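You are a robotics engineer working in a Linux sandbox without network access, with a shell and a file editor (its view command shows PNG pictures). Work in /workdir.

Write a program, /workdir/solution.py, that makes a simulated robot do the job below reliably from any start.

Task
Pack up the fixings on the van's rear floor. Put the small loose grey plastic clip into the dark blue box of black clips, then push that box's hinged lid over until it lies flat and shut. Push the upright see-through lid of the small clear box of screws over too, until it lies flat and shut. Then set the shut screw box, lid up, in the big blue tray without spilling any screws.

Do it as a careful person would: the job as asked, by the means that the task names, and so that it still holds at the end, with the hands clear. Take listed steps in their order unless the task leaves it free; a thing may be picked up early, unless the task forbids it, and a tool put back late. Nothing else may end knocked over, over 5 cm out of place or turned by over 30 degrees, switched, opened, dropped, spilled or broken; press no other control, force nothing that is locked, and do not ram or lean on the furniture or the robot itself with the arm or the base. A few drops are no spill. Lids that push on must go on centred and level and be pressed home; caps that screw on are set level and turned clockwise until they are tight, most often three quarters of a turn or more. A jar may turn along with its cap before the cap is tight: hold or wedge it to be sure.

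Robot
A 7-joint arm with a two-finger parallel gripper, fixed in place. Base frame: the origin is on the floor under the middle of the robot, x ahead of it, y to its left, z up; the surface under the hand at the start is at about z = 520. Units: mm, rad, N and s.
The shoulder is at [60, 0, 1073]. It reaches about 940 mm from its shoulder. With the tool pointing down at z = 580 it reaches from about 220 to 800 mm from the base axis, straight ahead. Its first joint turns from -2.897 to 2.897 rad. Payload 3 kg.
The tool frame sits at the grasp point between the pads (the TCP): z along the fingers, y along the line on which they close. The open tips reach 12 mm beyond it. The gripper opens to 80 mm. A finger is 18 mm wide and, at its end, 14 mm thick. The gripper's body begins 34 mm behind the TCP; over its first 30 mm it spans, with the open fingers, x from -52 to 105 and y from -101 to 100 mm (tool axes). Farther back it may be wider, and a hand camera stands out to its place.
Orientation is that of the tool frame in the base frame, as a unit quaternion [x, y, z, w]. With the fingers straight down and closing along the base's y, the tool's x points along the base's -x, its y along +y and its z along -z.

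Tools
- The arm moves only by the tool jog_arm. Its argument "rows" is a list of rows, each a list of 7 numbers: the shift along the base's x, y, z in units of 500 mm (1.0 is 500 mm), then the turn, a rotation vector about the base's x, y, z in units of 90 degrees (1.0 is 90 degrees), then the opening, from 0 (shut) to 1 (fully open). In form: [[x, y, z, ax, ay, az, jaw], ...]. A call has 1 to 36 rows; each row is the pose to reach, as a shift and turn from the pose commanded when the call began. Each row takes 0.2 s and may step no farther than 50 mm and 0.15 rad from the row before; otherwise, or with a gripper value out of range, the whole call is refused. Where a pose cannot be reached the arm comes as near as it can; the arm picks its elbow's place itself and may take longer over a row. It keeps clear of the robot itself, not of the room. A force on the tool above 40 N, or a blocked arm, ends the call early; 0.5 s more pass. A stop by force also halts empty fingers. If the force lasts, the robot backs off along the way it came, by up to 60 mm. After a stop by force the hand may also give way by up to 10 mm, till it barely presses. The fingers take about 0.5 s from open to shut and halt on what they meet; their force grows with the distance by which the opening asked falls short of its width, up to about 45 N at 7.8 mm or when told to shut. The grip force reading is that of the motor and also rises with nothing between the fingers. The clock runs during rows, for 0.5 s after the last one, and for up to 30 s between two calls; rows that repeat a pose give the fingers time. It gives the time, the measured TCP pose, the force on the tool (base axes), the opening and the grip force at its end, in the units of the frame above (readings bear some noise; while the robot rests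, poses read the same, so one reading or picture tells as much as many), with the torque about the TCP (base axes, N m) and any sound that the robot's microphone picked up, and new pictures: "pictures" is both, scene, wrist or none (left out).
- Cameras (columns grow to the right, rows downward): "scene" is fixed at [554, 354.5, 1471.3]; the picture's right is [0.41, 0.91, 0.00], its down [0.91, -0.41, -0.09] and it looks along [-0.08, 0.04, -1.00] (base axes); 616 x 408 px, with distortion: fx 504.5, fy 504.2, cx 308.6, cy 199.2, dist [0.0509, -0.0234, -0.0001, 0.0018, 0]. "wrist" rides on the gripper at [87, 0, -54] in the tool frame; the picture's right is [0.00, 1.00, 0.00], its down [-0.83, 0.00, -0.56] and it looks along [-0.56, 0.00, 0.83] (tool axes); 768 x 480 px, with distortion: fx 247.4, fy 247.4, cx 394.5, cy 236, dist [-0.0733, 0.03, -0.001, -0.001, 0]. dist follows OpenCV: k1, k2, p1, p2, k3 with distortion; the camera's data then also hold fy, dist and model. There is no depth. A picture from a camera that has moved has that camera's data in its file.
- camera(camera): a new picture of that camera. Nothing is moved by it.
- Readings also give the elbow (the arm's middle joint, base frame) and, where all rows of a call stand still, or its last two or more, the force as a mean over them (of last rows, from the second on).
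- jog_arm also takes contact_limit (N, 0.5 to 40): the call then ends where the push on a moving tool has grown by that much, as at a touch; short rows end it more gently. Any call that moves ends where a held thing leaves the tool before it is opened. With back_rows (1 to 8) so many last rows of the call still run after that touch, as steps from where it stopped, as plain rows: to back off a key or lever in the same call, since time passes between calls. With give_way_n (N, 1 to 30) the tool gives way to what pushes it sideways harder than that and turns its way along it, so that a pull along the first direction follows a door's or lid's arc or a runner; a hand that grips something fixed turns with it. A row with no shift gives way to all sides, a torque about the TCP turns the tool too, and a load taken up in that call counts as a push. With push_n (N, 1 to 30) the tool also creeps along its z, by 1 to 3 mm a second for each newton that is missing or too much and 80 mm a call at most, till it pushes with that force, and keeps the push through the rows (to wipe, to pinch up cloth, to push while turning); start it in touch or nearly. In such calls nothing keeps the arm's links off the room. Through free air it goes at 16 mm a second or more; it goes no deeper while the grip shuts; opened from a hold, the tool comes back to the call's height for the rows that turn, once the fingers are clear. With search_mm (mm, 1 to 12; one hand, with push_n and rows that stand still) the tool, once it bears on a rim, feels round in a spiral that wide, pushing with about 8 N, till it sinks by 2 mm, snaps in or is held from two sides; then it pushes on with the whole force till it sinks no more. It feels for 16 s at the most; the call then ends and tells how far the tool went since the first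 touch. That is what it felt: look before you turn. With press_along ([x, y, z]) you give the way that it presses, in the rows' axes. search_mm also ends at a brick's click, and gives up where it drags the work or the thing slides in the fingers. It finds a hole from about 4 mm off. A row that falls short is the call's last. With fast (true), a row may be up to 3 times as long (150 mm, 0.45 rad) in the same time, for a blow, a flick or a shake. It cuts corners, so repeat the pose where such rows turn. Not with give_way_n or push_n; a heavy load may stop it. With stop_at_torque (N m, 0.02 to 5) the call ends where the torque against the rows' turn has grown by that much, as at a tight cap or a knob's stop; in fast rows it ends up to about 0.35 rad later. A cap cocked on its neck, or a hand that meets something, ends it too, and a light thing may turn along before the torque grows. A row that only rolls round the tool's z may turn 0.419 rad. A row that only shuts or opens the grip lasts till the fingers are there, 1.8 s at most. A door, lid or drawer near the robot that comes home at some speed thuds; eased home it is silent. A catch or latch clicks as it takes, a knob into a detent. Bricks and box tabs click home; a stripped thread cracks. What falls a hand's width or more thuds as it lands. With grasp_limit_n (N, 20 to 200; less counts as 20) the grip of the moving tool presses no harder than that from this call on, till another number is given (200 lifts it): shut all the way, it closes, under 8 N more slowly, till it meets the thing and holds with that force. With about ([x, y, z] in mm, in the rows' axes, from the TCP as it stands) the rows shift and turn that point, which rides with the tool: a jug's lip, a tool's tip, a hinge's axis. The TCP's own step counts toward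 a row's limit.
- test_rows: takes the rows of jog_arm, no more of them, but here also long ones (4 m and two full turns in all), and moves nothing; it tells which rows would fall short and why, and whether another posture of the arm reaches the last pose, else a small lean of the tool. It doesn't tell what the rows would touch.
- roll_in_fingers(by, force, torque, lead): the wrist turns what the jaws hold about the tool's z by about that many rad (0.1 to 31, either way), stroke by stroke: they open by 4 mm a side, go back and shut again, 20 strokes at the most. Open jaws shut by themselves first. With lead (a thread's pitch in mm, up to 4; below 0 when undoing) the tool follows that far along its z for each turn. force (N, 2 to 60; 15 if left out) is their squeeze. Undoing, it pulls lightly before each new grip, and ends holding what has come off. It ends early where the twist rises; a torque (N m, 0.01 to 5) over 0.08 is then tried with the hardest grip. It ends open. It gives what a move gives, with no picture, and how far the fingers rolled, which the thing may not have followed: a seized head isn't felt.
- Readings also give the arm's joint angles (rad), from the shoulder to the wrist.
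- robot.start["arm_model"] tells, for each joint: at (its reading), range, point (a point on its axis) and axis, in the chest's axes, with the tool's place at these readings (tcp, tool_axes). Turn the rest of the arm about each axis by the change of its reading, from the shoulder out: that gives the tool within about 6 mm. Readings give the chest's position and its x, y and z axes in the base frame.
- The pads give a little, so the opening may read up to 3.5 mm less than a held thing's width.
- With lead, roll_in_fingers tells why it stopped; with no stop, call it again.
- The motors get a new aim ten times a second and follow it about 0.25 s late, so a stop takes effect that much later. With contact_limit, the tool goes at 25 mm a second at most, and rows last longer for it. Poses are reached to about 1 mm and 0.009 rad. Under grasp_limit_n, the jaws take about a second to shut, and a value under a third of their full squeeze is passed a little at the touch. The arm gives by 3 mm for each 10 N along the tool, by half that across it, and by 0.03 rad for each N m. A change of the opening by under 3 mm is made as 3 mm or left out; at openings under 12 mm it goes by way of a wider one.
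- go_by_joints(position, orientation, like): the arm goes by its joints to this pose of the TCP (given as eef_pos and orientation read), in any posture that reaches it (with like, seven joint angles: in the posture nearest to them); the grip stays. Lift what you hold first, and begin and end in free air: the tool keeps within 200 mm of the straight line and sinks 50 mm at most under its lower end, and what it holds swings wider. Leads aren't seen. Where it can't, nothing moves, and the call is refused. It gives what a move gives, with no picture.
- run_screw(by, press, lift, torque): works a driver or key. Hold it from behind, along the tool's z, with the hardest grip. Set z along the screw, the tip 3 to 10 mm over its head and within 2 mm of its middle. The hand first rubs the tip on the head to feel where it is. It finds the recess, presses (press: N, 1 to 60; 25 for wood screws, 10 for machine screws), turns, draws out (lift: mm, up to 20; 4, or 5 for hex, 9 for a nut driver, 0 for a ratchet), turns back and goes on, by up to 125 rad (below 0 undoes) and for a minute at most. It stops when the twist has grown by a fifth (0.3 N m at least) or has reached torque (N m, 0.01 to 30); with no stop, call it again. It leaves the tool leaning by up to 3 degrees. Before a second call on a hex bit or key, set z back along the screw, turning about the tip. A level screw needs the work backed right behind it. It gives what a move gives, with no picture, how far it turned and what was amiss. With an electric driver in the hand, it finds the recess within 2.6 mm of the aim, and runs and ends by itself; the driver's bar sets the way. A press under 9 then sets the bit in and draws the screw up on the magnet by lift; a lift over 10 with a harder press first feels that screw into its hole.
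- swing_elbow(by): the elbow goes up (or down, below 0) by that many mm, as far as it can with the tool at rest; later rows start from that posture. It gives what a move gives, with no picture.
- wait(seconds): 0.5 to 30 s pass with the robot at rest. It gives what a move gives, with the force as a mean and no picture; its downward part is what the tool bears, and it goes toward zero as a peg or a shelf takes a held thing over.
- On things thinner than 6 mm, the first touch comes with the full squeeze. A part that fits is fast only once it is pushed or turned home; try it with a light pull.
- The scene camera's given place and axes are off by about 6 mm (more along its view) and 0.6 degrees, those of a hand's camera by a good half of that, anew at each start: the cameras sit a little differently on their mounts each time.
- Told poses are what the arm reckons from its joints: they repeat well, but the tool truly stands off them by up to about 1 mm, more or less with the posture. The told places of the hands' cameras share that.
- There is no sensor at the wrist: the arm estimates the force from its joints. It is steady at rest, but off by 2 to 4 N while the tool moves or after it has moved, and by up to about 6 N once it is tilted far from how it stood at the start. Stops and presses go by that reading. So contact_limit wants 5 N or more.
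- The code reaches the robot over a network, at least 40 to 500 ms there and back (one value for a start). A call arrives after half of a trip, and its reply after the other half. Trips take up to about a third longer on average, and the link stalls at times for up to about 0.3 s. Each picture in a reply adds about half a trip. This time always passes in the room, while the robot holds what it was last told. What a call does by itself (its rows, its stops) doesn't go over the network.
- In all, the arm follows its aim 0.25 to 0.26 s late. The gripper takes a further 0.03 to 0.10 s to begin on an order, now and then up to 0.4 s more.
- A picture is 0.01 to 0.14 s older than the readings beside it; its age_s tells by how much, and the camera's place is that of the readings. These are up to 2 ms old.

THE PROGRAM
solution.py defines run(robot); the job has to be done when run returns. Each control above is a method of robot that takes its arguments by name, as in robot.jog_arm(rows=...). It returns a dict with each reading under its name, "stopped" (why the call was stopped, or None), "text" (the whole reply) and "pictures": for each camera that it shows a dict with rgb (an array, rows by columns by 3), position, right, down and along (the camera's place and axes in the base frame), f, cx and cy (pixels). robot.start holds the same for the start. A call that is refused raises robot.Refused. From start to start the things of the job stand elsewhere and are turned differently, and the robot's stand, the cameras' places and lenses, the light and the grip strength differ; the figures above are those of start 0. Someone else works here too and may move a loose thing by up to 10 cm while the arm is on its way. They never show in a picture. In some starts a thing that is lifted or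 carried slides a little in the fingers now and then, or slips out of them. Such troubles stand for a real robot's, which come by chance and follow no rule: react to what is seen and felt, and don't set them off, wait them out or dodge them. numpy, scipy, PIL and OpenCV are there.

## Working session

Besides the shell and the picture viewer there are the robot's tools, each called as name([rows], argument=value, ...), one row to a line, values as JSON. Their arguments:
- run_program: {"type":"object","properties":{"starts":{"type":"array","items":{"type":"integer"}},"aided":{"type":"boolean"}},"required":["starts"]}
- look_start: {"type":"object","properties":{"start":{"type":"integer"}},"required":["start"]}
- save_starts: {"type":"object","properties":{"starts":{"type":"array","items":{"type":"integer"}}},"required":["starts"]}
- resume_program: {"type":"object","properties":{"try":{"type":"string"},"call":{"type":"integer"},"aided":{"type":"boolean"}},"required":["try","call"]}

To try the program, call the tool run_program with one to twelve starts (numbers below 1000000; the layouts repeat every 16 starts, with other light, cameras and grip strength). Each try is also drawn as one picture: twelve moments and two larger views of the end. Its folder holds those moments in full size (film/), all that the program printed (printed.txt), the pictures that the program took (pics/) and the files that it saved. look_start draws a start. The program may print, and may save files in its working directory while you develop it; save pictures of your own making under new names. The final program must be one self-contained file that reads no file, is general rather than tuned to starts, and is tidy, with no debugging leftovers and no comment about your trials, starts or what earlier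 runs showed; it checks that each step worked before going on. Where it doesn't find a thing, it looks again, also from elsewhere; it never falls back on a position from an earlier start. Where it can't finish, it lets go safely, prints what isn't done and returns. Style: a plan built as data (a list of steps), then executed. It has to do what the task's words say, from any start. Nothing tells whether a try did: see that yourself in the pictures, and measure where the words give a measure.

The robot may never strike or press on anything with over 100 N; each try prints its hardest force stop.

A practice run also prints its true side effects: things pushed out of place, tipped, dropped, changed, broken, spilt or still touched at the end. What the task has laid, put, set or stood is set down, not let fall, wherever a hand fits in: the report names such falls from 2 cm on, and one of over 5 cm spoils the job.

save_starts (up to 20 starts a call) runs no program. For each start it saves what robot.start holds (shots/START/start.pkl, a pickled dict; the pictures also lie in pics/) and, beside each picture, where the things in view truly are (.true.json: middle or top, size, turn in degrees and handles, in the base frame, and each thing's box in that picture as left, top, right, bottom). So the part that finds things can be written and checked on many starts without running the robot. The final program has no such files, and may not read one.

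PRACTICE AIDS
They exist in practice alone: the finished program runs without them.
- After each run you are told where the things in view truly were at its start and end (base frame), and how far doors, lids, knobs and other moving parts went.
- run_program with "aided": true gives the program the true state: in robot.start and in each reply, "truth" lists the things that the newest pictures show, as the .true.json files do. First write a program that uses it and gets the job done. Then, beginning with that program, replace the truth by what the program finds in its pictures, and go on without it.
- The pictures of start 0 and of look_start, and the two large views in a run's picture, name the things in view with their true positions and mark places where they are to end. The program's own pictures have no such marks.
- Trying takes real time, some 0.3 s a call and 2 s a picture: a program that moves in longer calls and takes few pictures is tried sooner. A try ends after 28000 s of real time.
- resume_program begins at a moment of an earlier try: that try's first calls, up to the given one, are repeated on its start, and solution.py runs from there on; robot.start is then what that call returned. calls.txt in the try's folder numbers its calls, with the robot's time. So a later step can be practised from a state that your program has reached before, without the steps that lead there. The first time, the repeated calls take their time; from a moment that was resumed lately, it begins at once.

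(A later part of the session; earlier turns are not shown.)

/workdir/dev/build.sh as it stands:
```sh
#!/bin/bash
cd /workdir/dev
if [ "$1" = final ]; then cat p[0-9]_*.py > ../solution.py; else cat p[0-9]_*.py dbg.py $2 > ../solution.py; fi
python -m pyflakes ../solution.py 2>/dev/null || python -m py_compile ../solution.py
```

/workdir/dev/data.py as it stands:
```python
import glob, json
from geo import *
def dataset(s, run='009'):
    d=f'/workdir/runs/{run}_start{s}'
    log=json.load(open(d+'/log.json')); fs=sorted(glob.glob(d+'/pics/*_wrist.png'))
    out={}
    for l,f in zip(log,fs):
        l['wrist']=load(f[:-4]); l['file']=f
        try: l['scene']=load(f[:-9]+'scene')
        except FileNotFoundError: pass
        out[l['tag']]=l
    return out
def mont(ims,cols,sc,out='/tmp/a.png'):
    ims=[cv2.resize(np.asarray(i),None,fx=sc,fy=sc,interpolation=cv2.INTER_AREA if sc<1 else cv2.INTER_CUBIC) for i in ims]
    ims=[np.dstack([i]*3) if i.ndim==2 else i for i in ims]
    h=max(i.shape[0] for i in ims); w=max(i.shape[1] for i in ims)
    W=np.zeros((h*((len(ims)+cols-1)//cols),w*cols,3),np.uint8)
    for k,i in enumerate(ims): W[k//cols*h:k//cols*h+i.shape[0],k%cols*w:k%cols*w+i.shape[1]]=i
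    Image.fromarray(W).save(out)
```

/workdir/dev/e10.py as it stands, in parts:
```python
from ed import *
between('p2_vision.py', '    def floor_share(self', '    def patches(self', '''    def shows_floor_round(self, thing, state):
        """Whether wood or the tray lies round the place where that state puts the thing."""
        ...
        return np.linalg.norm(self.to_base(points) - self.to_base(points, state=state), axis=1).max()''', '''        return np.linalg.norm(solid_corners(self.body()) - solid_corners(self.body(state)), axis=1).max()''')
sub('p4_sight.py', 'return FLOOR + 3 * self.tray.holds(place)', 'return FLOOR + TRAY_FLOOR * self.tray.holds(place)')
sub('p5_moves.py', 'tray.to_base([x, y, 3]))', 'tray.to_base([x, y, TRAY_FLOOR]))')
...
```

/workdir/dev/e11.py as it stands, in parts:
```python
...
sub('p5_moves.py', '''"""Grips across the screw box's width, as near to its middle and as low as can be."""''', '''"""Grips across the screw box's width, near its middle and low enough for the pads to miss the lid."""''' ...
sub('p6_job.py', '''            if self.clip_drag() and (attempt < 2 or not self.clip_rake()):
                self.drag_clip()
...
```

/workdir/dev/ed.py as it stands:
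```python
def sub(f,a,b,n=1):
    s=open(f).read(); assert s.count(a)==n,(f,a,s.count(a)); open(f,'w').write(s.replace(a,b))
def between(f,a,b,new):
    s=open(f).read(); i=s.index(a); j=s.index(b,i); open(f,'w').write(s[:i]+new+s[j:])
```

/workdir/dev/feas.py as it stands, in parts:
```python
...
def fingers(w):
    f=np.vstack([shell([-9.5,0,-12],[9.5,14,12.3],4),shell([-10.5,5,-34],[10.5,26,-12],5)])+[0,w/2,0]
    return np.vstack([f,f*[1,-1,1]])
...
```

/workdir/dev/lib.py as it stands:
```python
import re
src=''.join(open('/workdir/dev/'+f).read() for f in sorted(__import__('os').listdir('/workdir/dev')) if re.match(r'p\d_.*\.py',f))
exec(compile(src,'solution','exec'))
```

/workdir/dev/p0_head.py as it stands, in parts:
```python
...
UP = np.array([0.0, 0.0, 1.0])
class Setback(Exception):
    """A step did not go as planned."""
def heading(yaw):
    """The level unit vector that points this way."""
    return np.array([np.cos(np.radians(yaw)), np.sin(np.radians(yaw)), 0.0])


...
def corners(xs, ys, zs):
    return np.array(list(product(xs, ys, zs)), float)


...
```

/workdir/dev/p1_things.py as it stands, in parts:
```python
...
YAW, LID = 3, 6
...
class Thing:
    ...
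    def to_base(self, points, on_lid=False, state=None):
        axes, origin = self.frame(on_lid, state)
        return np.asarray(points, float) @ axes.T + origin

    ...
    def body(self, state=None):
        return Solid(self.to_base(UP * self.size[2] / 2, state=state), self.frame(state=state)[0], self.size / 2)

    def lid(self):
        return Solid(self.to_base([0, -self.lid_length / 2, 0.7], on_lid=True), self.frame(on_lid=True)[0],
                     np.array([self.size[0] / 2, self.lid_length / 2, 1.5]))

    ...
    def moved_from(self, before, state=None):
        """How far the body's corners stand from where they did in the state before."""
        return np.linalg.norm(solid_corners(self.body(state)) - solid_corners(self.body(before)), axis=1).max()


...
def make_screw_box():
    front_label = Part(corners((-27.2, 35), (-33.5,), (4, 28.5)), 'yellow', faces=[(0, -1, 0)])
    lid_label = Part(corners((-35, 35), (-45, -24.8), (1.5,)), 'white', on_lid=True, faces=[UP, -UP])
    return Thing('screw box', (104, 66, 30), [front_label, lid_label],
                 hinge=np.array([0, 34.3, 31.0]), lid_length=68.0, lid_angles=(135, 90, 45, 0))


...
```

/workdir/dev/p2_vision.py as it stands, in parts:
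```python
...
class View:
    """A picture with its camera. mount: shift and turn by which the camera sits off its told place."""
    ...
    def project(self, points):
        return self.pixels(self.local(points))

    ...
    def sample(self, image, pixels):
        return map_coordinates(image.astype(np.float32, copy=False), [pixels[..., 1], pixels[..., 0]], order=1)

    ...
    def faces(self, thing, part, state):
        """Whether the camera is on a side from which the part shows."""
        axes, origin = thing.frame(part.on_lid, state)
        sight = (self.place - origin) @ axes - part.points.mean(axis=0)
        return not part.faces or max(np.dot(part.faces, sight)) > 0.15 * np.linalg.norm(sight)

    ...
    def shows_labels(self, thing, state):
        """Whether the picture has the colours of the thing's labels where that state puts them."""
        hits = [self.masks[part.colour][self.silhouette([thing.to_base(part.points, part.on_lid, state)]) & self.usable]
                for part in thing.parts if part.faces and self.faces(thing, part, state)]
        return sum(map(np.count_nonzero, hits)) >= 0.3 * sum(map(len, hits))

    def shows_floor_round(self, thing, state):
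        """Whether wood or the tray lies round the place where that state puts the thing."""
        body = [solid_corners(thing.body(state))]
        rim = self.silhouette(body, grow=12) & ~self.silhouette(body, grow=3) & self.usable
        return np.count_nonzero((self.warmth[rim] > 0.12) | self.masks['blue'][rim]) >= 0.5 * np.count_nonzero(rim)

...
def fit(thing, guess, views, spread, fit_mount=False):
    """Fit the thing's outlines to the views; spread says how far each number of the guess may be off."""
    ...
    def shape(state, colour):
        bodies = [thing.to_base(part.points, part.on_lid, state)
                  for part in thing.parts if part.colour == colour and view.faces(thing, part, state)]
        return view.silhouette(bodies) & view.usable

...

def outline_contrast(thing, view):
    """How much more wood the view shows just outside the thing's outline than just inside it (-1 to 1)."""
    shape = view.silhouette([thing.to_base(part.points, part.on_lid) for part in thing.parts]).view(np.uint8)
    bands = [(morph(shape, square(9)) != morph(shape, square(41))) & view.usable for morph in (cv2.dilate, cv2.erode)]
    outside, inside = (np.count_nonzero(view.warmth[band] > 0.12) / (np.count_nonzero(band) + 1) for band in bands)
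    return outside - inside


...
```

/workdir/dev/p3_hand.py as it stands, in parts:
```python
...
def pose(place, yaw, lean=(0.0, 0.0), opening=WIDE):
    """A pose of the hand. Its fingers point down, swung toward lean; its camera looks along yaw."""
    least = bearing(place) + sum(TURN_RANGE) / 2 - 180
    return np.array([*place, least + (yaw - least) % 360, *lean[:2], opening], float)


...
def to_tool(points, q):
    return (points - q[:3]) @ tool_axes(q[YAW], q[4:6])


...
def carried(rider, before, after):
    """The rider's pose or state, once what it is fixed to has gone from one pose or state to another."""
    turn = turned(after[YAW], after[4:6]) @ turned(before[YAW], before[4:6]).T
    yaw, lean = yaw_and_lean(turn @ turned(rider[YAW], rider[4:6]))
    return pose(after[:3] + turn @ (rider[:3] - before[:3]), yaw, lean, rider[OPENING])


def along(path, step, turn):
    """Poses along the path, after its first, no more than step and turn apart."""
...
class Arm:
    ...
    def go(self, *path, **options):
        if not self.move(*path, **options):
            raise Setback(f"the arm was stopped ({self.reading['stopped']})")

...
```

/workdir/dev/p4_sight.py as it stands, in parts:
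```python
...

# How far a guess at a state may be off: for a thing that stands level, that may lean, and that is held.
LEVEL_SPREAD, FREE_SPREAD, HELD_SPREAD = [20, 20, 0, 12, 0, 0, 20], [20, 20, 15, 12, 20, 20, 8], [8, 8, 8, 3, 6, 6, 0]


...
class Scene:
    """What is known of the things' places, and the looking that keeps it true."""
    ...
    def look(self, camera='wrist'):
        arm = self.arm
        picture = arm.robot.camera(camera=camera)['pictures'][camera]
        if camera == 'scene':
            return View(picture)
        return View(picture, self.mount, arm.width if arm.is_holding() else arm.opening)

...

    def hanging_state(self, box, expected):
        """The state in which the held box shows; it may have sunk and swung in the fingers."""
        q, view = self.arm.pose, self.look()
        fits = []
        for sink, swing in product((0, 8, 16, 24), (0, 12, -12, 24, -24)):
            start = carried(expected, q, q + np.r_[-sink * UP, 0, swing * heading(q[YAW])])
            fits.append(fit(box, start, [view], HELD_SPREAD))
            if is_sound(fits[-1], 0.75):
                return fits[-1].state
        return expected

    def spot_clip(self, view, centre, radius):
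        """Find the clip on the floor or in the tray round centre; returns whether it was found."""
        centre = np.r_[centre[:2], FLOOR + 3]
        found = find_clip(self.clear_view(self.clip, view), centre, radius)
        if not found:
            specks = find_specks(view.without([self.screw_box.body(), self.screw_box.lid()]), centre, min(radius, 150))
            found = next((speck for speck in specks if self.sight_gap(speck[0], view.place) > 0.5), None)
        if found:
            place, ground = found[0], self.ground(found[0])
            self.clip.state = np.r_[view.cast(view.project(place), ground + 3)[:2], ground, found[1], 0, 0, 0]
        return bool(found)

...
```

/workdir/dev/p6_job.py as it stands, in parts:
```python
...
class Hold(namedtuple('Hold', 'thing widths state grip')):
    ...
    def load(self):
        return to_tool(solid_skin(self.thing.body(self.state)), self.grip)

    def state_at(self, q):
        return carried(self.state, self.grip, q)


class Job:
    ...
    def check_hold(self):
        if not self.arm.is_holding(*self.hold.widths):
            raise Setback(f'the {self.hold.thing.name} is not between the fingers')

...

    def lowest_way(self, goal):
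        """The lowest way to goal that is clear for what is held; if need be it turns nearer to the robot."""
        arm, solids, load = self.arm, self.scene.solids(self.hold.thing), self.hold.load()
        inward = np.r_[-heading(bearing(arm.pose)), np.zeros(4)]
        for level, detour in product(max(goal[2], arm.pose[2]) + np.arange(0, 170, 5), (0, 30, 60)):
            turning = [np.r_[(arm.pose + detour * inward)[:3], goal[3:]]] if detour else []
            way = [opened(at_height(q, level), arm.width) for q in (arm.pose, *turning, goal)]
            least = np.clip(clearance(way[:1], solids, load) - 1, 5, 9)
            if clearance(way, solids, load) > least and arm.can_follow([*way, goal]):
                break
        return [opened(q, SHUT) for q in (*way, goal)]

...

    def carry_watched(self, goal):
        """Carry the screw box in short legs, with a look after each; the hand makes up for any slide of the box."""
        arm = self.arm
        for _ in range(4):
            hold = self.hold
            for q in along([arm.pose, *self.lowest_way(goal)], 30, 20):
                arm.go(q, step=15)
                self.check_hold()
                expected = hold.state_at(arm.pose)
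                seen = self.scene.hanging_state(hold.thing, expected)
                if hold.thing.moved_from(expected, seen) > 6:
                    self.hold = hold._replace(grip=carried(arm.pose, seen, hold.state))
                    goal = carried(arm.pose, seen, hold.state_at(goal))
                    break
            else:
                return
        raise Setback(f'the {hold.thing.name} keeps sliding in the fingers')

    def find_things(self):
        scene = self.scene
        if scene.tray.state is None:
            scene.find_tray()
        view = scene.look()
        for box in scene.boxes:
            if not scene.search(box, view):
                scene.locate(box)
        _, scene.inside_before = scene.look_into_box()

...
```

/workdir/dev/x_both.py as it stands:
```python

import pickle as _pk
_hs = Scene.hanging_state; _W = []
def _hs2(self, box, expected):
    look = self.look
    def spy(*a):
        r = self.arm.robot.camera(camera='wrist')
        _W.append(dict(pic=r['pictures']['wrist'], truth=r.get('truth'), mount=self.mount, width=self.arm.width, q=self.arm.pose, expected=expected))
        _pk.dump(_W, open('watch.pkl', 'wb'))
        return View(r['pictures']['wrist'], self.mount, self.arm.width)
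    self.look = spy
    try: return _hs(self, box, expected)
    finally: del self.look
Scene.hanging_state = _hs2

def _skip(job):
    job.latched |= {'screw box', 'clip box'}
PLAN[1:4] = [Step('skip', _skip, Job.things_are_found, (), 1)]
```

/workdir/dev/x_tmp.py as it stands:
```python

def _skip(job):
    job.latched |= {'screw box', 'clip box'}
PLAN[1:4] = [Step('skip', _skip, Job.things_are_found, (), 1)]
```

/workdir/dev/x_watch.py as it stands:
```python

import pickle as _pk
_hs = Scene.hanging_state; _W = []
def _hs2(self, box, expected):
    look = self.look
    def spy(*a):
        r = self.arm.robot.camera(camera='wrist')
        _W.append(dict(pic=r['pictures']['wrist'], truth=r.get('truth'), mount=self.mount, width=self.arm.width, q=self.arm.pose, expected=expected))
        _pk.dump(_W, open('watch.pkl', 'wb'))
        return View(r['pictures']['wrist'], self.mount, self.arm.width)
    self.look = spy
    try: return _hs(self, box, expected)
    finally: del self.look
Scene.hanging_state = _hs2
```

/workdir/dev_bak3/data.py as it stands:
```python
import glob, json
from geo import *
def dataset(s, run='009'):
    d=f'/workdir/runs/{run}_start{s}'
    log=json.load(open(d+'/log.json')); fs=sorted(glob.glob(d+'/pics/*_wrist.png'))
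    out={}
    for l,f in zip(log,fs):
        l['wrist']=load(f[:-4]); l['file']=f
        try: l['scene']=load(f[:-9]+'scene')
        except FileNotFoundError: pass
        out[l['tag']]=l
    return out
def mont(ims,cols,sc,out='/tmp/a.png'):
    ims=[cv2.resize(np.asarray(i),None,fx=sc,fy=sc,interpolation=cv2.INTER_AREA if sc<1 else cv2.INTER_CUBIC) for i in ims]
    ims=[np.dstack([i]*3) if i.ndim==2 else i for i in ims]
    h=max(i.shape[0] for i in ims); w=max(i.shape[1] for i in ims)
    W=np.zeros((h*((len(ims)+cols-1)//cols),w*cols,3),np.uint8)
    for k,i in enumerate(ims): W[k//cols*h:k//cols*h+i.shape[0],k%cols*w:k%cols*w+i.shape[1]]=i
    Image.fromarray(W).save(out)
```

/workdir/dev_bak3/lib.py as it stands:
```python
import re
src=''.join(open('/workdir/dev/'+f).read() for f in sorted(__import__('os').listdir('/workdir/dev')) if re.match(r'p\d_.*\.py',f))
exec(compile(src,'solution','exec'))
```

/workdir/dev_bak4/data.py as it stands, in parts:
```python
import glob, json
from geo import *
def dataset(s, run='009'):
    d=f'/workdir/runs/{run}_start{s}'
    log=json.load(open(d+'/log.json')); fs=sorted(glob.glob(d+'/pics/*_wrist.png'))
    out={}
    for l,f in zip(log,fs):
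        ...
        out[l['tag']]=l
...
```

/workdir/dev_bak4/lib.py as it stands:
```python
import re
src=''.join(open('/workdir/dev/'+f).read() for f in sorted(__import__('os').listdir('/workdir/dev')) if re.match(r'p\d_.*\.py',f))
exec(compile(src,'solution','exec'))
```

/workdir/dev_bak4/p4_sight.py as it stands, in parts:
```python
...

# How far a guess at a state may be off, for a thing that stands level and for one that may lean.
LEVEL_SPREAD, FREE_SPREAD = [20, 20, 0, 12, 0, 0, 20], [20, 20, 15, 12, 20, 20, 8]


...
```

```bash
cd /workdir; grep -n "box_grasps" runs/036_start118/log.txt | head -3; sed -n '/choose box_grasps/,$p' runs/036_start118/log.txt | cut -c1-220 | head -70
```

```text
32:    choose box_grasps (np.float64(20.0), array([562.4, 551. , 570. , 192. ,  14.7,   3.1,  80. ]), np.float64(8.9), np.float64(6.0)) (0.3s)
    choose box_grasps (np.float64(20.0), array([562.4, 551. , 570. , 192. ,  14.7,   3.1,  80. ]), np.float64(8.9), np.float64(6.0)) (0.3s)
  16 t176 jog17  [562.7 550.8 583.2] F [-0.7  0.5  0.9] w 80.0  
  17 camera {'camera': 'wrist'}
    spot ('screw box', True, array([580.1, 555.4, 520. ,  11.9,   0. ,   0. ,   2.1])) (0.1s)
  18 t180 jog12 {'contact': 12} [562.6 551.7 538.2] F [0.1 1.2 1.3] w 80.0  
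  19 t182 jog4 {'grasp_l': 40} [563.3 552.1 538.4] F [-2.9  1.2  5.8] w 65.9  
    choose box_set_downs (0.0, array([420. , 419.8, 541.9, 191.9,  15.1,   3. ,  80. ]), np.float64(19.5), np.float64(143.1)) (0.0s)
  22 t184 jog2  [562.3 551.7 558.6] F [-1.5  1.5 -2.5] w 65.9  
      TRUTH screw box ([579.0, 556.0, 555.0], 12.0, 0)
  23 camera {'camera': 'wrist'}
    hanging_state (array([579. , 554.9, 540.1,  11.9,  -0.2,  -0.1,   2.1]), array([579. , 554.9, 540.1,  11.9,  -0.2,  -0.1,   2.1]), np.float64(0.0)) (0.7s)
  24 t187 jog2  [563.9 551.6 581.2] F [-0.8  0.8 -2. ] w 65.9  
      TRUTH screw box ([581.0, 556.0, 578.0], 12.0, 0)
  25 camera {'camera': 'wrist'}
    hanging_state (array([580.7, 555. , 562.8,  12. ,  -0. ,   0.3,   2.1]), array([580.7, 555. , 562.8,  12. ,  -0. ,   0.3,   2.1]), np.float64(0.0)) (0.8s)
  26 t189 jog2  [543.  533.9 582.2] F [-1.4  1.3 -0.6] w 67.5  
      TRUTH screw box lid 18.8
      TRUTH screw box ([555.0, 536.0, 550.0], 12.0, 17)
  27 camera {'camera': 'wrist'}
      TRUTH screw box lid 7.8
    hanging_state (array([559.8, 537.2, 563.8,  11.9,  -0. ,  -0. ,   2.1]), array([552.6, 532.1, 540.5,  13.2, -14.9, -11.7,   2.1]), np.float64(44.9)) (0.1s)
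  29 t192 jog2  [542.6 533.9 599.1] F [-0.9  1.5 -1.9] w 65.5  
      TRUTH screw box ([554.0, 536.0, 567.0], 12.0, 17)
  30 camera {'camera': 'wrist'}
    hanging_state (array([552.2, 532.1, 557.3,  13.1, -15. , -11.7,   2.1]), array([551.8, 531.7, 557.7,  13.3, -15.2, -12.4,   2.1]), np.float64(1.0)) (0.1s)
  31 t194 jog3  [520.8 512.7 599.9] F [-0.3  1.8 -0.9] w 65.4  
      TRUTH screw box ([540.0, 521.0, 573.0], 12.0, 8)
  32 camera {'camera': 'wrist'}
    hanging_state (array([540.9, 518.5, 562.5,  12. ,   0. ,  -0.3,   2.1]), array([540.9, 518.5, 562.5,  12. ,   0. ,  -0.3,   2.1]), np.float64(0.0)) (0.7s)
  33 t197 jog2  [501.3 494.2 599.5] F [ 0.7  1.2 -1.9] w 65.4  
      TRUTH screw box ([521.0, 502.0, 572.0], 12.0, 8)
  34 camera {'camera': 'wrist'}
    hanging_state (array([521.7, 500.3, 562.3,  11.9,   0.3,   0.1,   2.1]), array([521.7, 500.3, 562.3,  11.9,   0.3,   0.1,   2.1]), np.float64(0.0)) (0.7s)
  35 t199 jog2  [479.7 474.7 600.4] F [ 1.7  0.9 -2.3] w 65.4  
      TRUTH screw box ([499.0, 483.0, 573.0], 12.0, 8)
  36 camera {'camera': 'wrist'}
    hanging_state (array([499.6, 480.7, 562.9,  11.9,  -0.4,   0.1,   2.1]), array([499.6, 480.7, 562.9,  11.9,  -0.4,   0.1,   2.1]), np.float64(0.0)) (0.9s)
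  37 t202 jog2  [458.6 454.5 599.4] F [ 0.5  1.  -1.8] w 65.4  
      TRUTH screw box ([478.0, 462.0, 572.0], 12.0, 8)
  38 camera {'camera': 'wrist'}
    hanging_state (array([478.7, 460.4, 562. ,  11.9,  -0. ,  -0.1,   2.1]), array([478.7, 460.4, 562. ,  11.9,  -0. ,  -0.1,   2.1]), np.float64(0.0)) (0.9s)
  39 t205 jog2  [437.6 436.8 599.8] F [ 1.3  1.5 -2.8] w 65.4  
      TRUTH screw box ([457.0, 445.0, 572.0], 12.0, 8)
  40 camera {'camera': 'wrist'}
    hanging_state (array([457.9, 443. , 562.5,  11.9,   0.2,   0.2,   2.1]), array([457.9, 443. , 562.5,  11.9,   0.2,   0.2,   2.1]), np.float64(0.0)) (0.8s)
  41 t207 jog2  [416.6 417.2 600.2] F [ 0.2  1.1 -1.8] w 65.4  
      TRUTH screw box ([436.0, 425.0, 573.0], 12.0, 8)
  42 camera {'camera': 'wrist'}
    hanging_state (array([436.7, 423.1, 562.8,  11.9,  -0. ,  -0.1,   2.1]), array([436.4, 424.9, 562.1,  11.9,  -0.7,   2.1,   2.1]), np.float64(2.9)) (0.6s)
  43 t210 jog1  [416.4 417.2 599.8] F [ 0.   0.9 -1.9] w 65.4  
  44 camera {'camera': 'wrist'}
    hanging_state (array([436.5, 423.1, 562.4,  11.9,  -0.1,  -0.1,   2.1]), array([436.3, 424.9, 562. ,  11.9,  -0.8,   2.1,   2.1]), np.float64(2.6)) (0.6s)
  45 t216 jog22 {'contact': 5} [416.7 416.8 577.5] F [ 0.   3.1 -1.7] w 65.4  
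      TRUTH screw box ([436.0, 424.0, 550.0], 12.0, 8)
  46 t219 jog22 {'contact': 5} [417.1 416.8 571.2] F [-0.2  2.  -0.5] w 65.5 stopped in row 10: TOUCH 
      TRUTH screw box ([437.0, 425.0, 544.0], 12.0, 8)
  47 t221 jog17 {'contact': 5} [416.5 416.6 570.4] F [-0.3  2.1  0.1] w 65.5 stopped in row 4: TOUCH 
      TRUTH screw box ([436.0, 424.0, 543.0], 12.0, 8)
  48 t223 jog4  [416.5 416.7 570.4] F [0.1 2.3 0.8] w 79.4  
      TRUTH screw box lid 7.1
      TRUTH screw box ([436.0, 425.0, 539.0], 12.0, 0)
  49 t224 jog5  [415.7 416.9 620.3] F [-0.2  1.5 -0.5] w 79.4  
  51 t229 jog16  [438.6 419.5 700.2] F [-0.2 -2.4  1. ] w 79.4  
  52 camera {'camera': 'wrist'}
    search ('screw box', True, array([436. , 424.7, 523.5,  11.9,   0. ,   0. ,  10. ])) (0.3s)
    search ('tray', True, array([437.8, 424. , 520. , 135.1,   0. ,   0. ,   0. ])) (0.0s)
    choose lid_presses (np.float64(0.0), array([440.7, 402.5, 568.8, 101.9,   0. ,   0. ,   0. ]), np.float64(52.8), np.float64(157.3)) (0.0s)
  54 t232 jog5  [439.9 402.6 608.9] F [-1.7  0.8  1.7] w 0.0  
  55 camera {'camera': 'wrist'}
    spot ('screw box', True, array([435.9, 425. , 523.5,  11.9,   0. ,   0. ,   9.4])) (0.1s)
```

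```bash
cd /workdir/dev; cat > t_held.py <<'EOF'
from lib import *
import pickle, sys
from data import mont
np.set_printoptions(precision=1,suppress=True,linewidth=200)
W=pickle.load(open(sys.argv[1]+'/watch.pkl','rb'))
box=make_screw_box(); ims=[]
for w in W:
    v=View(w['pic'],w['mount'],w['width'])
    f=fit(box,w['expected'],[v],HELD_SPREAD)
    T={t['name']:t for t in w['truth']}
    print(f.fitting,f.tried,f.state,v.shows_labels(box,f.state),v.shows_floor_round(box,f.state),[v.faces(box,p,f.state) for p in box.parts],T['screw box']['centre'],T['screw box']['tilt'],T['screw box lid']['now'])
    im=w['pic']['rgb'].copy()
    im[v.masks['white']&v.usable&((np.indices(im.shape[:2]).sum(0)%4)==0)]=(255,0,0)
    for p in box.parts:
        px=v.project(box.to_base(p.points,p.on_lid,f.state)); cv2.polylines(im,[cv2.convexHull(px.astype(np.int32))],True,(0,255,0),1)
    ims.append(im[60:460,200:600])
mont(ims[:8],4,0.9)
EOF
rm -f /tmp/a.png; python t_held.py ../runs/036_start118
```

```text
18 35 [579.3 557.3 540.7  12.   -0.7   1.8   2.1] True True [np.False_, np.True_] [580.0, 556.0, 556.0] 0 -0.0
18 35 [580.4 557.8 562.4  12.1  -0.4   2.4   2.1] True True [np.False_, np.True_] [581.0, 556.0, 578.0] 0 -0.0
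0 32 [558.5 536.7 566.9  10.4  -2.5   2.3   2.1] False True [np.False_, np.True_] [555.0, 536.0, 550.0] 17 7.8
32 42 [551.8 531.7 557.7  13.3 -15.2 -12.4   2.1] True True [np.False_, np.True_] [554.0, 536.0, 567.0] 17 7.8
29 42 [541.8 518.5 562.7  11.9   0.1  -0.8   2.1] True True [np.False_, np.True_] [541.0, 521.0, 573.0] 8 7.6
29 42 [521.9 500.3 562.2  11.9   0.   -0.2   2.1] True True [np.False_, np.True_] [521.0, 502.0, 572.0] 8 7.6
28 42 [498.6 480.4 563.3  12.   -1.8  -0.4   2.1] True True [np.False_, np.True_] [499.0, 483.0, 573.0] 8 7.6
29 42 [478.3 460.4 562.   12.   -1.1  -0.7   2.1] True True [np.False_, np.True_] [478.0, 463.0, 572.0] 8 7.6
28 42 [457.5 442.6 562.9  12.   -1.1  -0.4   2.1] True True [np.False_, np.True_] [457.0, 445.0, 572.0] 8 7.6
30 42 [436.4 423.1 563.   12.   -0.6  -0.8   2.1] True True [np.False_, np.True_] [436.0, 425.0, 573.0] 8 7.6
31 42 [436.5 423.1 562.8  11.9  -0.4  -0.8   2.1] True True [np.False_, np.True_] [436.0, 425.0, 573.0] 8 7.6
```

View /tmp/a.png

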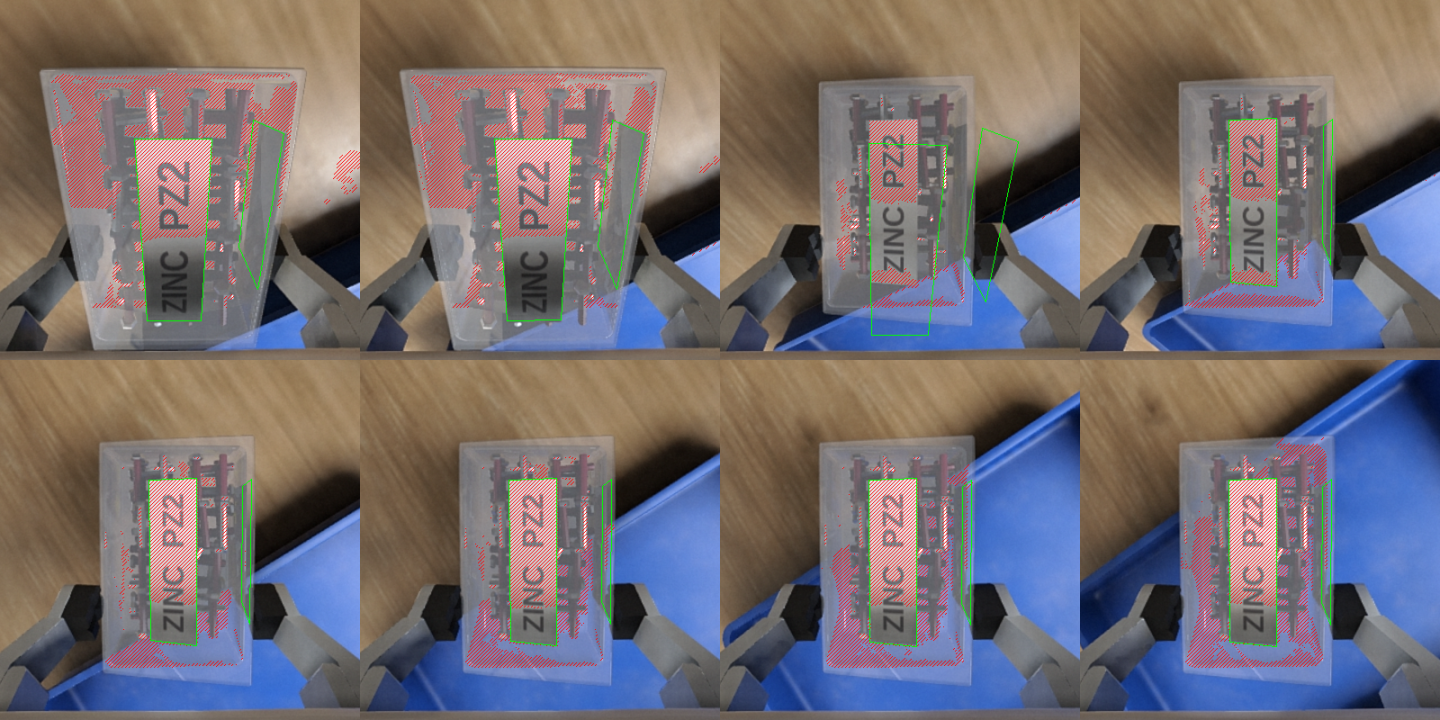

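```bash
cd /workdir/dev; cat > /tmp/e.py <<'EOF'
import sys; sys.path.insert(0,'/workdir/dev')
from ed import *
sub('p2_vision.py', '''def outline_contrast(''', '''def print_reader(view, box):
    """A function that gives, for a state of the screw box, the view's pattern on the label of its lid."""
    grey = np.log(view.rgb.mean(axis=2) + 10)
    detail = gaussian_filter(grey, 2) - gaussian_filter(grey, 9)
    grid = corners(np.arange(-33, 34), np.arange(-44, -25), (1.5,))

    def read(state):
        pattern = view.sample(detail, view.project(box.to_base(grid, True, state)))
        return (pattern - pattern.mean()) / (pattern.std() + 1e-4) / np.sqrt(len(grid))

    return read


def outline_contrast(''')
between('p4_sight.py', '    def hanging_state(', '    def spot_clip(', '''    def hanging_state(self, box, expected, pattern):
        """The state in which the held box shows its label's pattern; it may have sunk and swung in the fingers."""
        q, read = self.arm.pose, print_reader(self.look(), box)
        starts = [carried(expected, q, q + np.r_[aside * heading(q[YAW] + 90) - sink * UP, 0, swing * heading(q[YAW])])
                  for sink, swing, aside in product(range(0, 33, 2), range(-36, 37, 4), (0, 3, -3))]
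        starts.sort(key=lambda state: -read(state) @ pattern)

        def refined(start):
            def misfit(scaled):
                return np.r_[read(start + scaled * HELD_SPREAD) - pattern, 0.1 * scaled]
            return start + least_squares(misfit, np.zeros(7), max_nfev=15).x * HELD_SPREAD

        best = max(map(refined, starts[:5]), key=lambda state: read(state) @ pattern)
        return best if read(best) @ pattern > max(0.6, read(expected) @ pattern + 0.1) else expected

''')
EOF
python /tmp/e.py; cat > t_held.py <<'EOF'
from lib import *
import pickle, sys, time
from data import mont
np.set_printoptions(precision=1,suppress=True,linewidth=200)
class A: pass
ims=[]
for d in sys.argv[1:]:
    W=pickle.load(open(d+'/watch.pkl','rb'))
    box=make_screw_box(); arm=A(); sc=Scene(arm)
    w0=W[0]; pattern=print_reader(View(w0['pic'],w0['mount'],w0['width']),box)(w0['expected'])
    for w in W:
        v=View(w['pic'],w['mount'],w['width']); arm.pose=w['q']; sc.look=lambda: v
        exp=carried(w0['expected'],w0['q'],w['q']); t0=time.time()
        s=sc.hanging_state(box,exp,pattern); rd=print_reader(v,box)
        T={t['name']:t for t in w['truth']}
        print(f'{rd(exp)@pattern:.2f} {rd(s)@pattern:.2f}',s,box.body(s).centre,T['screw box']['centre'],T['screw box']['tilt'],T['screw box lid']['now'],f'{box.moved_from(exp,s):.1f} {time.time()-t0:.1f}s')
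        im=w['pic']['rgb'].copy(); p=box.parts[1]
        px=v.project(box.to_base(p.points,p.on_lid,s)); cv2.polylines(im,[cv2.convexHull(px.astype(np.int32))],True,(0,255,0),1)
        ims.append(im[60:460,200:600])
mont(ims[:12],6,0.6)
EOF
python t_held.py ../runs/036_start118
```

```text
1.00 1.00 [579.  554.9 540.1  11.9  -0.2  -0.1   2.1] [579.1 555.  555.1] [580.0, 556.0, 556.0] 0 -0.0 0.0 0.4s
0.87 0.99 [580.1 555.2 561.8  12.    0.    0.2   2.1] [580.1 555.1 576.8] [581.0, 556.0, 578.0] 0 -0.0 1.3 0.4s
-0.11 0.80 [552.3 535.9 539.6  12.  -15.3  -3.2   2.1] [556.3 536.7 554.1] [555.0, 536.0, 550.0] 17 7.8 39.4 0.4s
-0.11 0.79 [554.1 536.4 557.1  12.  -11.8  -2.4   2.1] [557.1 537.  571.8] [554.0, 536.0, 567.0] 17 7.8 35.0 0.4s
-0.05 0.62 [530.7 520.9 565.5  11.6 -20.5   4.9   2.1] [536.  519.7 579.5] [541.0, 521.0, 573.0] 8 7.6 56.2 0.4s
-0.06 0.61 [510.9 502.8 562.6  11.3 -19.9   5.2   2.1] [516.  501.5 576.7] [521.0, 502.0, 572.0] 8 7.6 58.5 0.4s
-0.07 0.62 [490.3 483.2 566.1  11.4 -17.3   6.    2.1] [494.8 481.7 580.4] [499.0, 483.0, 573.0] 8 7.6 52.6 0.4s
-0.04 0.62 [468.  463.  566.9  11.6 -20.6   5.5   2.1] [473.3 461.5 580.8] [478.0, 463.0, 572.0] 8 7.6 54.9 0.4s
-0.03 0.62 [447.4 445.3 563.1  12.1 -19.6   5.6   2.1] [452.5 443.8 577.1] [457.0, 445.0, 572.0] 8 7.6 58.0 0.4s
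-0.03 -0.03 [437.6 423.2 587.7  10.6  15.1  11.3   2.1] [433.7 420.3 601.9] [436.0, 425.0, 573.0] 8 7.6 0.0 0.4s
-0.02 -0.02 [437.3 423.2 587.3  10.6  15.   11.3   2.1] [433.5 420.3 601.5] [436.0, 425.0, 573.0] 8 7.6 0.0 0.4s
```

```bash
cd /workdir/dev; cat > t_tmp.py <<'EOF'
from lib import *
import pickle, sys, time
from data import mont
np.set_printoptions(precision=1,suppress=True,linewidth=200)
W=pickle.load(open('../runs/036_start118/watch.pkl','rb'))
box=make_screw_box(); ims=[]
w0=W[0]; pattern=print_reader(View(w0['pic'],w0['mount'],w0['width']),box)(w0['expected'])
sh=lambda p: np.clip(128+p.reshape(67,19)*2000,0,255).astype(np.uint8)
ims.append(sh(pattern))
for w in W[3:]:
    v=View(w['pic'],w['mount'],w['width']); rd=print_reader(v,box)
    f=fit(box,w['expected'],[v],HELD_SPREAD)
    S=np.array(HELD_SPREAD)
    r=least_squares(lambda s: np.r_[rd(f.state+s*S)-pattern,0.1*s],np.zeros(7),max_nfev=30)
    exp=carried(w0['expected'],w0['q'],w['q'])
    print(f.state,round(rd(f.state)@pattern,2),f.state+r.x*S,round(rd(f.state+r.x*S)@pattern,2), to_tool(box.to_base([0,-35,1.5],True,f.state),w['q']), to_tool(box.to_base([0,-35,1.5],True,exp),w['q']))
    ims.append(sh(rd(f.state)))
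mont(ims,9,6)
EOF
rm -f /tmp/a.png; python t_tmp.py
```

```text
[551.8 531.7 557.7  13.3 -15.2 -12.4   2.1] 0.52 [551.6 530.4 556.4  13.4 -14.9 -12.6   2.1] 0.82 [15.5 -0.6 14.1] [ 20.6   0.9 -10.3]
[541.8 518.5 562.7  11.9   0.1  -0.8   2.1] 0.5 [541.8 517.6 561.7  11.9   0.1  -0.6   2.1] 0.76 [16.5 -0.8 14.6] [ 20.6   0.9 -10.3]
[521.9 500.3 562.2  11.9   0.   -0.2   2.1] 0.5 [522.  499.4 560.7  11.9   0.2  -0.    2.1] 0.77 [16.1 -0.8 14.7] [ 20.6   0.9 -10.3]
[498.6 480.4 563.3  12.   -1.8  -0.4   2.1] 0.47 [498.4 479.6 560.7  12.1  -1.7  -0.1   2.1] 0.76 [15.8 -0.6 13.9] [ 20.6   0.9 -10.3]
[478.3 460.4 562.   12.   -1.1  -0.7   2.1] 0.47 [478.4 459.6 560.1  12.1  -0.7  -0.4   2.1] 0.75 [15.9 -0.9 14.6] [ 20.6   0.9 -10.3]
[457.5 442.6 562.9  12.   -1.1  -0.4   2.1] 0.46 [457.5 441.9 561.   12.1  -1.    0.    2.1] 0.72 [16.2 -0.6 14.3] [ 20.6   0.9 -10.3]
[436.4 423.1 563.   12.   -0.6  -0.8   2.1] 0.46 [436.3 422.  561.2  12.1  -0.5  -0.9   2.1] 0.72 [15.8 -1.  14.3] [ 20.6   0.9 -10.3]
[436.5 423.1 562.8  11.9  -0.4  -0.8   2.1] 0.46 [436.4 422.2 560.9  12.   -0.4  -0.7   2.1] 0.72 [16.1 -1.  14.2] [ 20.6   0.9 -10.3]
```

View /tmp/a.png

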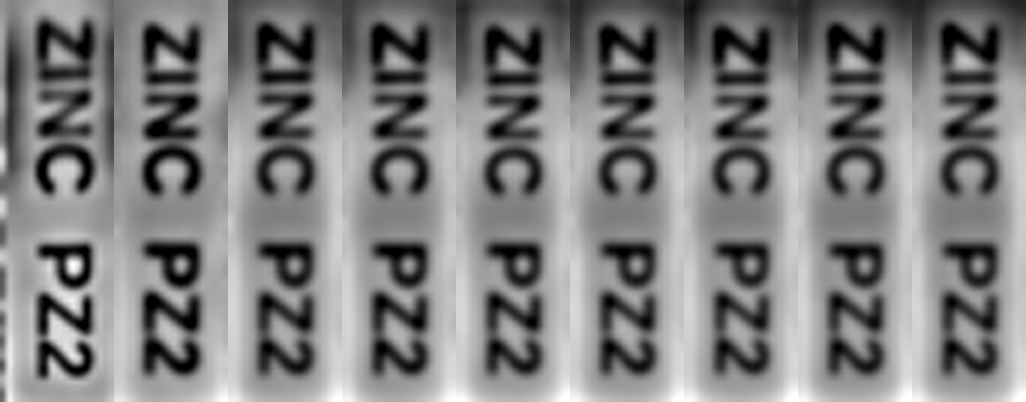

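```bash
cd /workdir/dev; cat > /tmp/e.py <<'EOF'
import sys; sys.path.insert(0,'/workdir/dev')
from ed import *
between('p2_vision.py', 'def print_reader(', 'def outline_contrast(', '''def lettering(view, box, state, margin=0):
    """The fine pattern that the view shows on the label of the screw box's lid and margin round it, in 1 mm cells."""
    xs, ys = np.meshgrid(np.arange(-32 - margin, 33 + margin), np.arange(-42 - margin, -27 + margin))
    points = box.to_base(np.dstack([xs, ys, np.full(xs.shape, 1.5)]), True, state)
    grey = np.log(view.sample(view.contrast['white'], view.project(points)) + 10)
    return grey - gaussian_filter(grey, 2.5)


''')
between('p4_sight.py', '    def hanging_state(', '    def spot_clip(', '''    def hanging_state(self, box, expected, pattern):
        """The state in which the held box shows its label's pattern; it may have sunk and swung in the fingers."""
        q, view, margin = self.arm.pose, self.look(), 12
        best, best_match = expected, 0.5
        for sink, swing in product(range(0, 35, 2), range(-36, 37, 4)):
            state = carried(expected, q, q + np.r_[-sink * UP, 0, swing * heading(q[YAW])])
            matches = cv2.matchTemplate(lettering(view, box, state, margin), pattern, cv2.TM_CCOEFF_NORMED)
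            _, match, _, cell = cv2.minMaxLoc(matches - 0.001 * (sink + abs(swing)))
            if match > best_match:
                best, best_match = np.r_[box.to_base([*np.subtract(cell, margin), 0], state=state), state[3:]], match
        return best

''')
sub('p4_sight.py', '''# How far a guess at a state may be off: for a thing that stands level, that may lean, and that is held.
LEVEL_SPREAD, FREE_SPREAD, HELD_SPREAD = [20, 20, 0, 12, 0, 0, 20], [20, 20, 15, 12, 20, 20, 8], [8, 8, 8, 3, 6, 6, 0]
''', '''# How far a guess at a state may be off, for a thing that stands level and for one that may lean.
LEVEL_SPREAD, FREE_SPREAD = [20, 20, 0, 12, 0, 0, 20], [20, 20, 15, 12, 20, 20, 8]
''')
EOF
python /tmp/e.py; cat > t_held.py <<'EOF'
from lib import *
import pickle, sys, time
from data import mont
np.set_printoptions(precision=1,suppress=True,linewidth=200)
class A: pass
ims=[]
for d in sys.argv[1:]:
    W=pickle.load(open(d+'/watch.pkl','rb'))
    box=make_screw_box(); arm=A(); sc=Scene(arm)
    w0=W[0]; pattern=lettering(View(w0['pic'],w0['mount'],w0['width']),box,w0['expected'])
    for w in W:
        v=View(w['pic'],w['mount'],w['width']); arm.pose=w['q']; sc.look=lambda: v
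        exp=carried(w0['expected'],w0['q'],w['q']); t0=time.time()
        s=sc.hanging_state(box,exp,pattern); dt=time.time()-t0
        m=lambda s: cv2.matchTemplate(lettering(v,box,s),pattern,cv2.TM_CCOEFF_NORMED).max()
        T={t['name']:t for t in w['truth']}
        print(f'{m(exp):.2f} {m(s):.2f}',s,box.body(s).centre,T['screw box']['centre'],T['screw box']['tilt'],T['screw box lid']['now'],f'{box.moved_from(exp,s):.1f} {dt:.1f}s')
EOF
python t_held.py ../runs/036_start118
```

```text
1.00 1.00 [579.  554.9 540.1  11.9  -0.2  -0.1   2.1] [579.1 555.  555.1] [580.0, 556.0, 556.0] 0 -0.0 0.0 0.3s
0.79 0.79 [580.7 555.  562.8  12.   -0.    0.3   2.1] [580.7 554.9 577.8] [581.0, 556.0, 578.0] 0 -0.0 0.0 0.3s
-0.08 0.91 [551.4 535.4 538.6  11.9 -15.7  -3.3   2.1] [555.4 536.2 553. ] [555.0, 536.0, 550.0] 17 7.8 40.9 0.3s
-0.09 0.93 [550.9 535.4 555.5  11.8 -15.8  -3.3   2.1] [555.  536.2 569.9] [554.0, 536.0, 567.0] 17 7.8 40.9 0.3s
0.01 0.85 [540.6 522.9 560.6  10.8  -0.6   8.4   2.1] [540.8 520.8 575.4] [541.0, 521.0, 573.0] 8 7.6 41.6 0.3s
-0.01 0.86 [521.2 504.5 560.4  10.6  -0.3   8.8   2.1] [521.3 502.2 575.2] [521.0, 502.0, 572.0] 8 7.6 41.6 0.3s
-0.07 0.87 [498.4 484.8 561.   10.6  -1.    8.7   2.1] [498.7 482.5 575.8] [499.0, 483.0, 573.0] 8 7.6 41.6 0.3s
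-0.02 0.87 [480.6 465.  561.7  10.6   3.3   9.2   2.1] [479.8 462.6 576.5] [478.0, 463.0, 572.0] 8 7.6 36.5 0.3s
-0.01 0.88 [457.5 447.1 560.6  10.7  -0.4   8.9   2.1] [457.6 444.8 575.5] [457.0, 445.0, 572.0] 8 7.6 41.6 0.3s
-0.04 0.84 [438.6 427.7 562.5  10.6   3.3   9.2   2.1] [437.8 425.3 577.3] [436.0, 425.0, 573.0] 8 7.6 36.5 0.3s
-0.03 0.82 [436.2 427.4 562.5  10.6  -0.7   8.5   2.1] [436.4 425.2 577.3] [436.0, 425.0, 573.0] 8 7.6 39.7 0.3s
```

```bash
cd /workdir/dev; cat > /tmp/e.py <<'EOF'
import sys; sys.path.insert(0,'/workdir/dev')
from ed import *
f='p6_job.py'
sub(f, "def lowest_way(self, goal):", "def lowest_way(self, goal, spare=0):")
sub(f, "product(max(goal[2], arm.pose[2]) + np.arange(0, 170, 5), (0, 30, 60))", "product(max(goal[2] + spare, arm.pose[2]) + np.arange(0, 170, 5), (0, 30, 60))")
between(f, "    def carry_watched(", "    def find_things", '''    def carry_watched(self, goal):
        """Carry the screw box in short legs, with a look after each; the hand makes up for any slide of the box."""
        arm, scene, box = self.arm, self.scene, self.hold.thing
        pattern = lettering(scene.look(), box, box.state)
        for spare in (0, 6, 6, 6):
            hold = self.hold
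            for q in along([arm.pose, *self.lowest_way(goal, spare)], 30, 20):
                arm.go(q, step=15)
                self.check_hold()
                expected = hold.state_at(arm.pose)
                seen = scene.hanging_state(box, expected, pattern)
                if box.moved_from(expected, seen) > 5:
                    self.hold = hold._replace(grip=carried(arm.pose, seen, hold.state))
                    goal = carried(arm.pose, seen, hold.state_at(goal))
                    break
            else:
                return
        raise Setback(f'the {box.name} keeps sliding in the fingers')

''')
sub('x_watch.py', 'def _hs2(self, box, expected):', 'def _hs2(self, box, expected, pattern):')
sub('x_watch.py', 'return _hs(self, box, expected)', 'return _hs(self, box, expected, pattern)')
EOF
python /tmp/e.py; cat x_watch.py x_tmp.py > x_both.py; cd ..; dev/build.sh dbg x_both.py
```

```text
(no output)
```

resume_program(try="033_start118", call=77, aided=true)

```text
start 118: the program ran to its end; ended at 271 s after 87 calls; force stops 1, the hardest at 41 N; side effects: none; picture: runs/037_start118/film.png
truly, at the start (base frame, mm): curtain clip middle [653.0, 441.0, 523.0], turned -45.0 degrees; clip box middle [700.0, 318.0, 543.0], turned -45.0 degrees; clip box lid middle [745.0, 363.0, 612.0], turned to 110.0 degrees (shut 0.0, open 110.0); screw box lid middle [573.0, 589.0, 585.0], turned to 90.0 degrees (shut 0.0, open 150.0); screw box middle [581.0, 555.0, 535.0], turned 12.0 degrees; bonded parts tray top [438.0, 424.0, 523.0], turned -45.0 degrees; bonded parts tray middle [438.0, 424.0, 535.0], turned -45.0 degrees; screw middle [549.0, 528.0, 545.0], turned -164.0 degrees; screw middle [546.0, 541.0, 545.0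], turned -174.0 degrees; screw middle [543.0, 554.0, 545.0], turned -174.0 degrees; screw middle [541.0, 567.0, 545.0], turned 8.0 degrees; screw middle [540.0, 561.0, 539.0], turned -78.0 degrees; screw middle [573.0, 533.0, 545.0], turned -163.0 degrees; screw middle [567.0, 538.0, 539.0], turned -81.0 degrees; screw middle [570.0, 546.0, 545.0], turned 7.0 degrees; screw middle [567.0, 559.0, 545.0], turned 12.0 degrees
truly, at the end (base frame, mm): clip box middle [700.0, 318.0, 543.0], turned -45.0 degrees; clip box lid middle [699.0, 317.0, 568.0], turned to -0.0 degrees (shut 0.0, open 110.0); screw box lid middle [445.0, 430.0, 556.0], turned to -0.0 degrees (shut 0.0, open 150.0); screw box middle [445.0, 430.0, 539.0], turned 13.0 degrees; bonded parts tray top [438.0, 424.0, 523.0], turned -45.0 degrees; screw middle [436.0, 407.0, 549.0], turned -162.0 degrees; screw middle [460.0, 413.0, 549.0], turned -166.0 degrees; screw middle [428.0, 445.0, 549.0], turned 17.0 degrees; screw middle [450.0, 450.0, 549.0], turned -176.0 degrees; screw middle [414.0, 402.0, 549.0], turned -163.0 degrees; screw middle [406.0, 440.0, 549.0], turned 12.0 degrees; screw middle [479.0, 430.0, 549.0], turned -166.0 degrees; screw middle [482.0, 418.0, 549.0], turned 11.0 degrees; screw middle [475.0, 455.0, 549.0], turned -168.0 degrees; screw middle [441.0, 414.0, 543.0], turned 105.0 degrees; screw middle [452.0, 416.0, 543.0], turned -72.0 degrees
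truly, parts that move: clip box lid turns from 0 (shut) to 110 (open) degrees: 110 at the start, -0 to 110 on the way, -0 at the end; screw box lid turns from 0 (shut) to 150 (open) degrees: 90 at the start, -0 to 90 on the way, -0 at the end; first castor fork turns from 0 (shut) to 360 (open) degrees: -0 at the start, -0 to -0 on the way, -0 at the end; first castor wheel turns from 0 (shut) to 360 (open) degrees: -0 at the start, -0 to -0 on the way, -0 at the end
```

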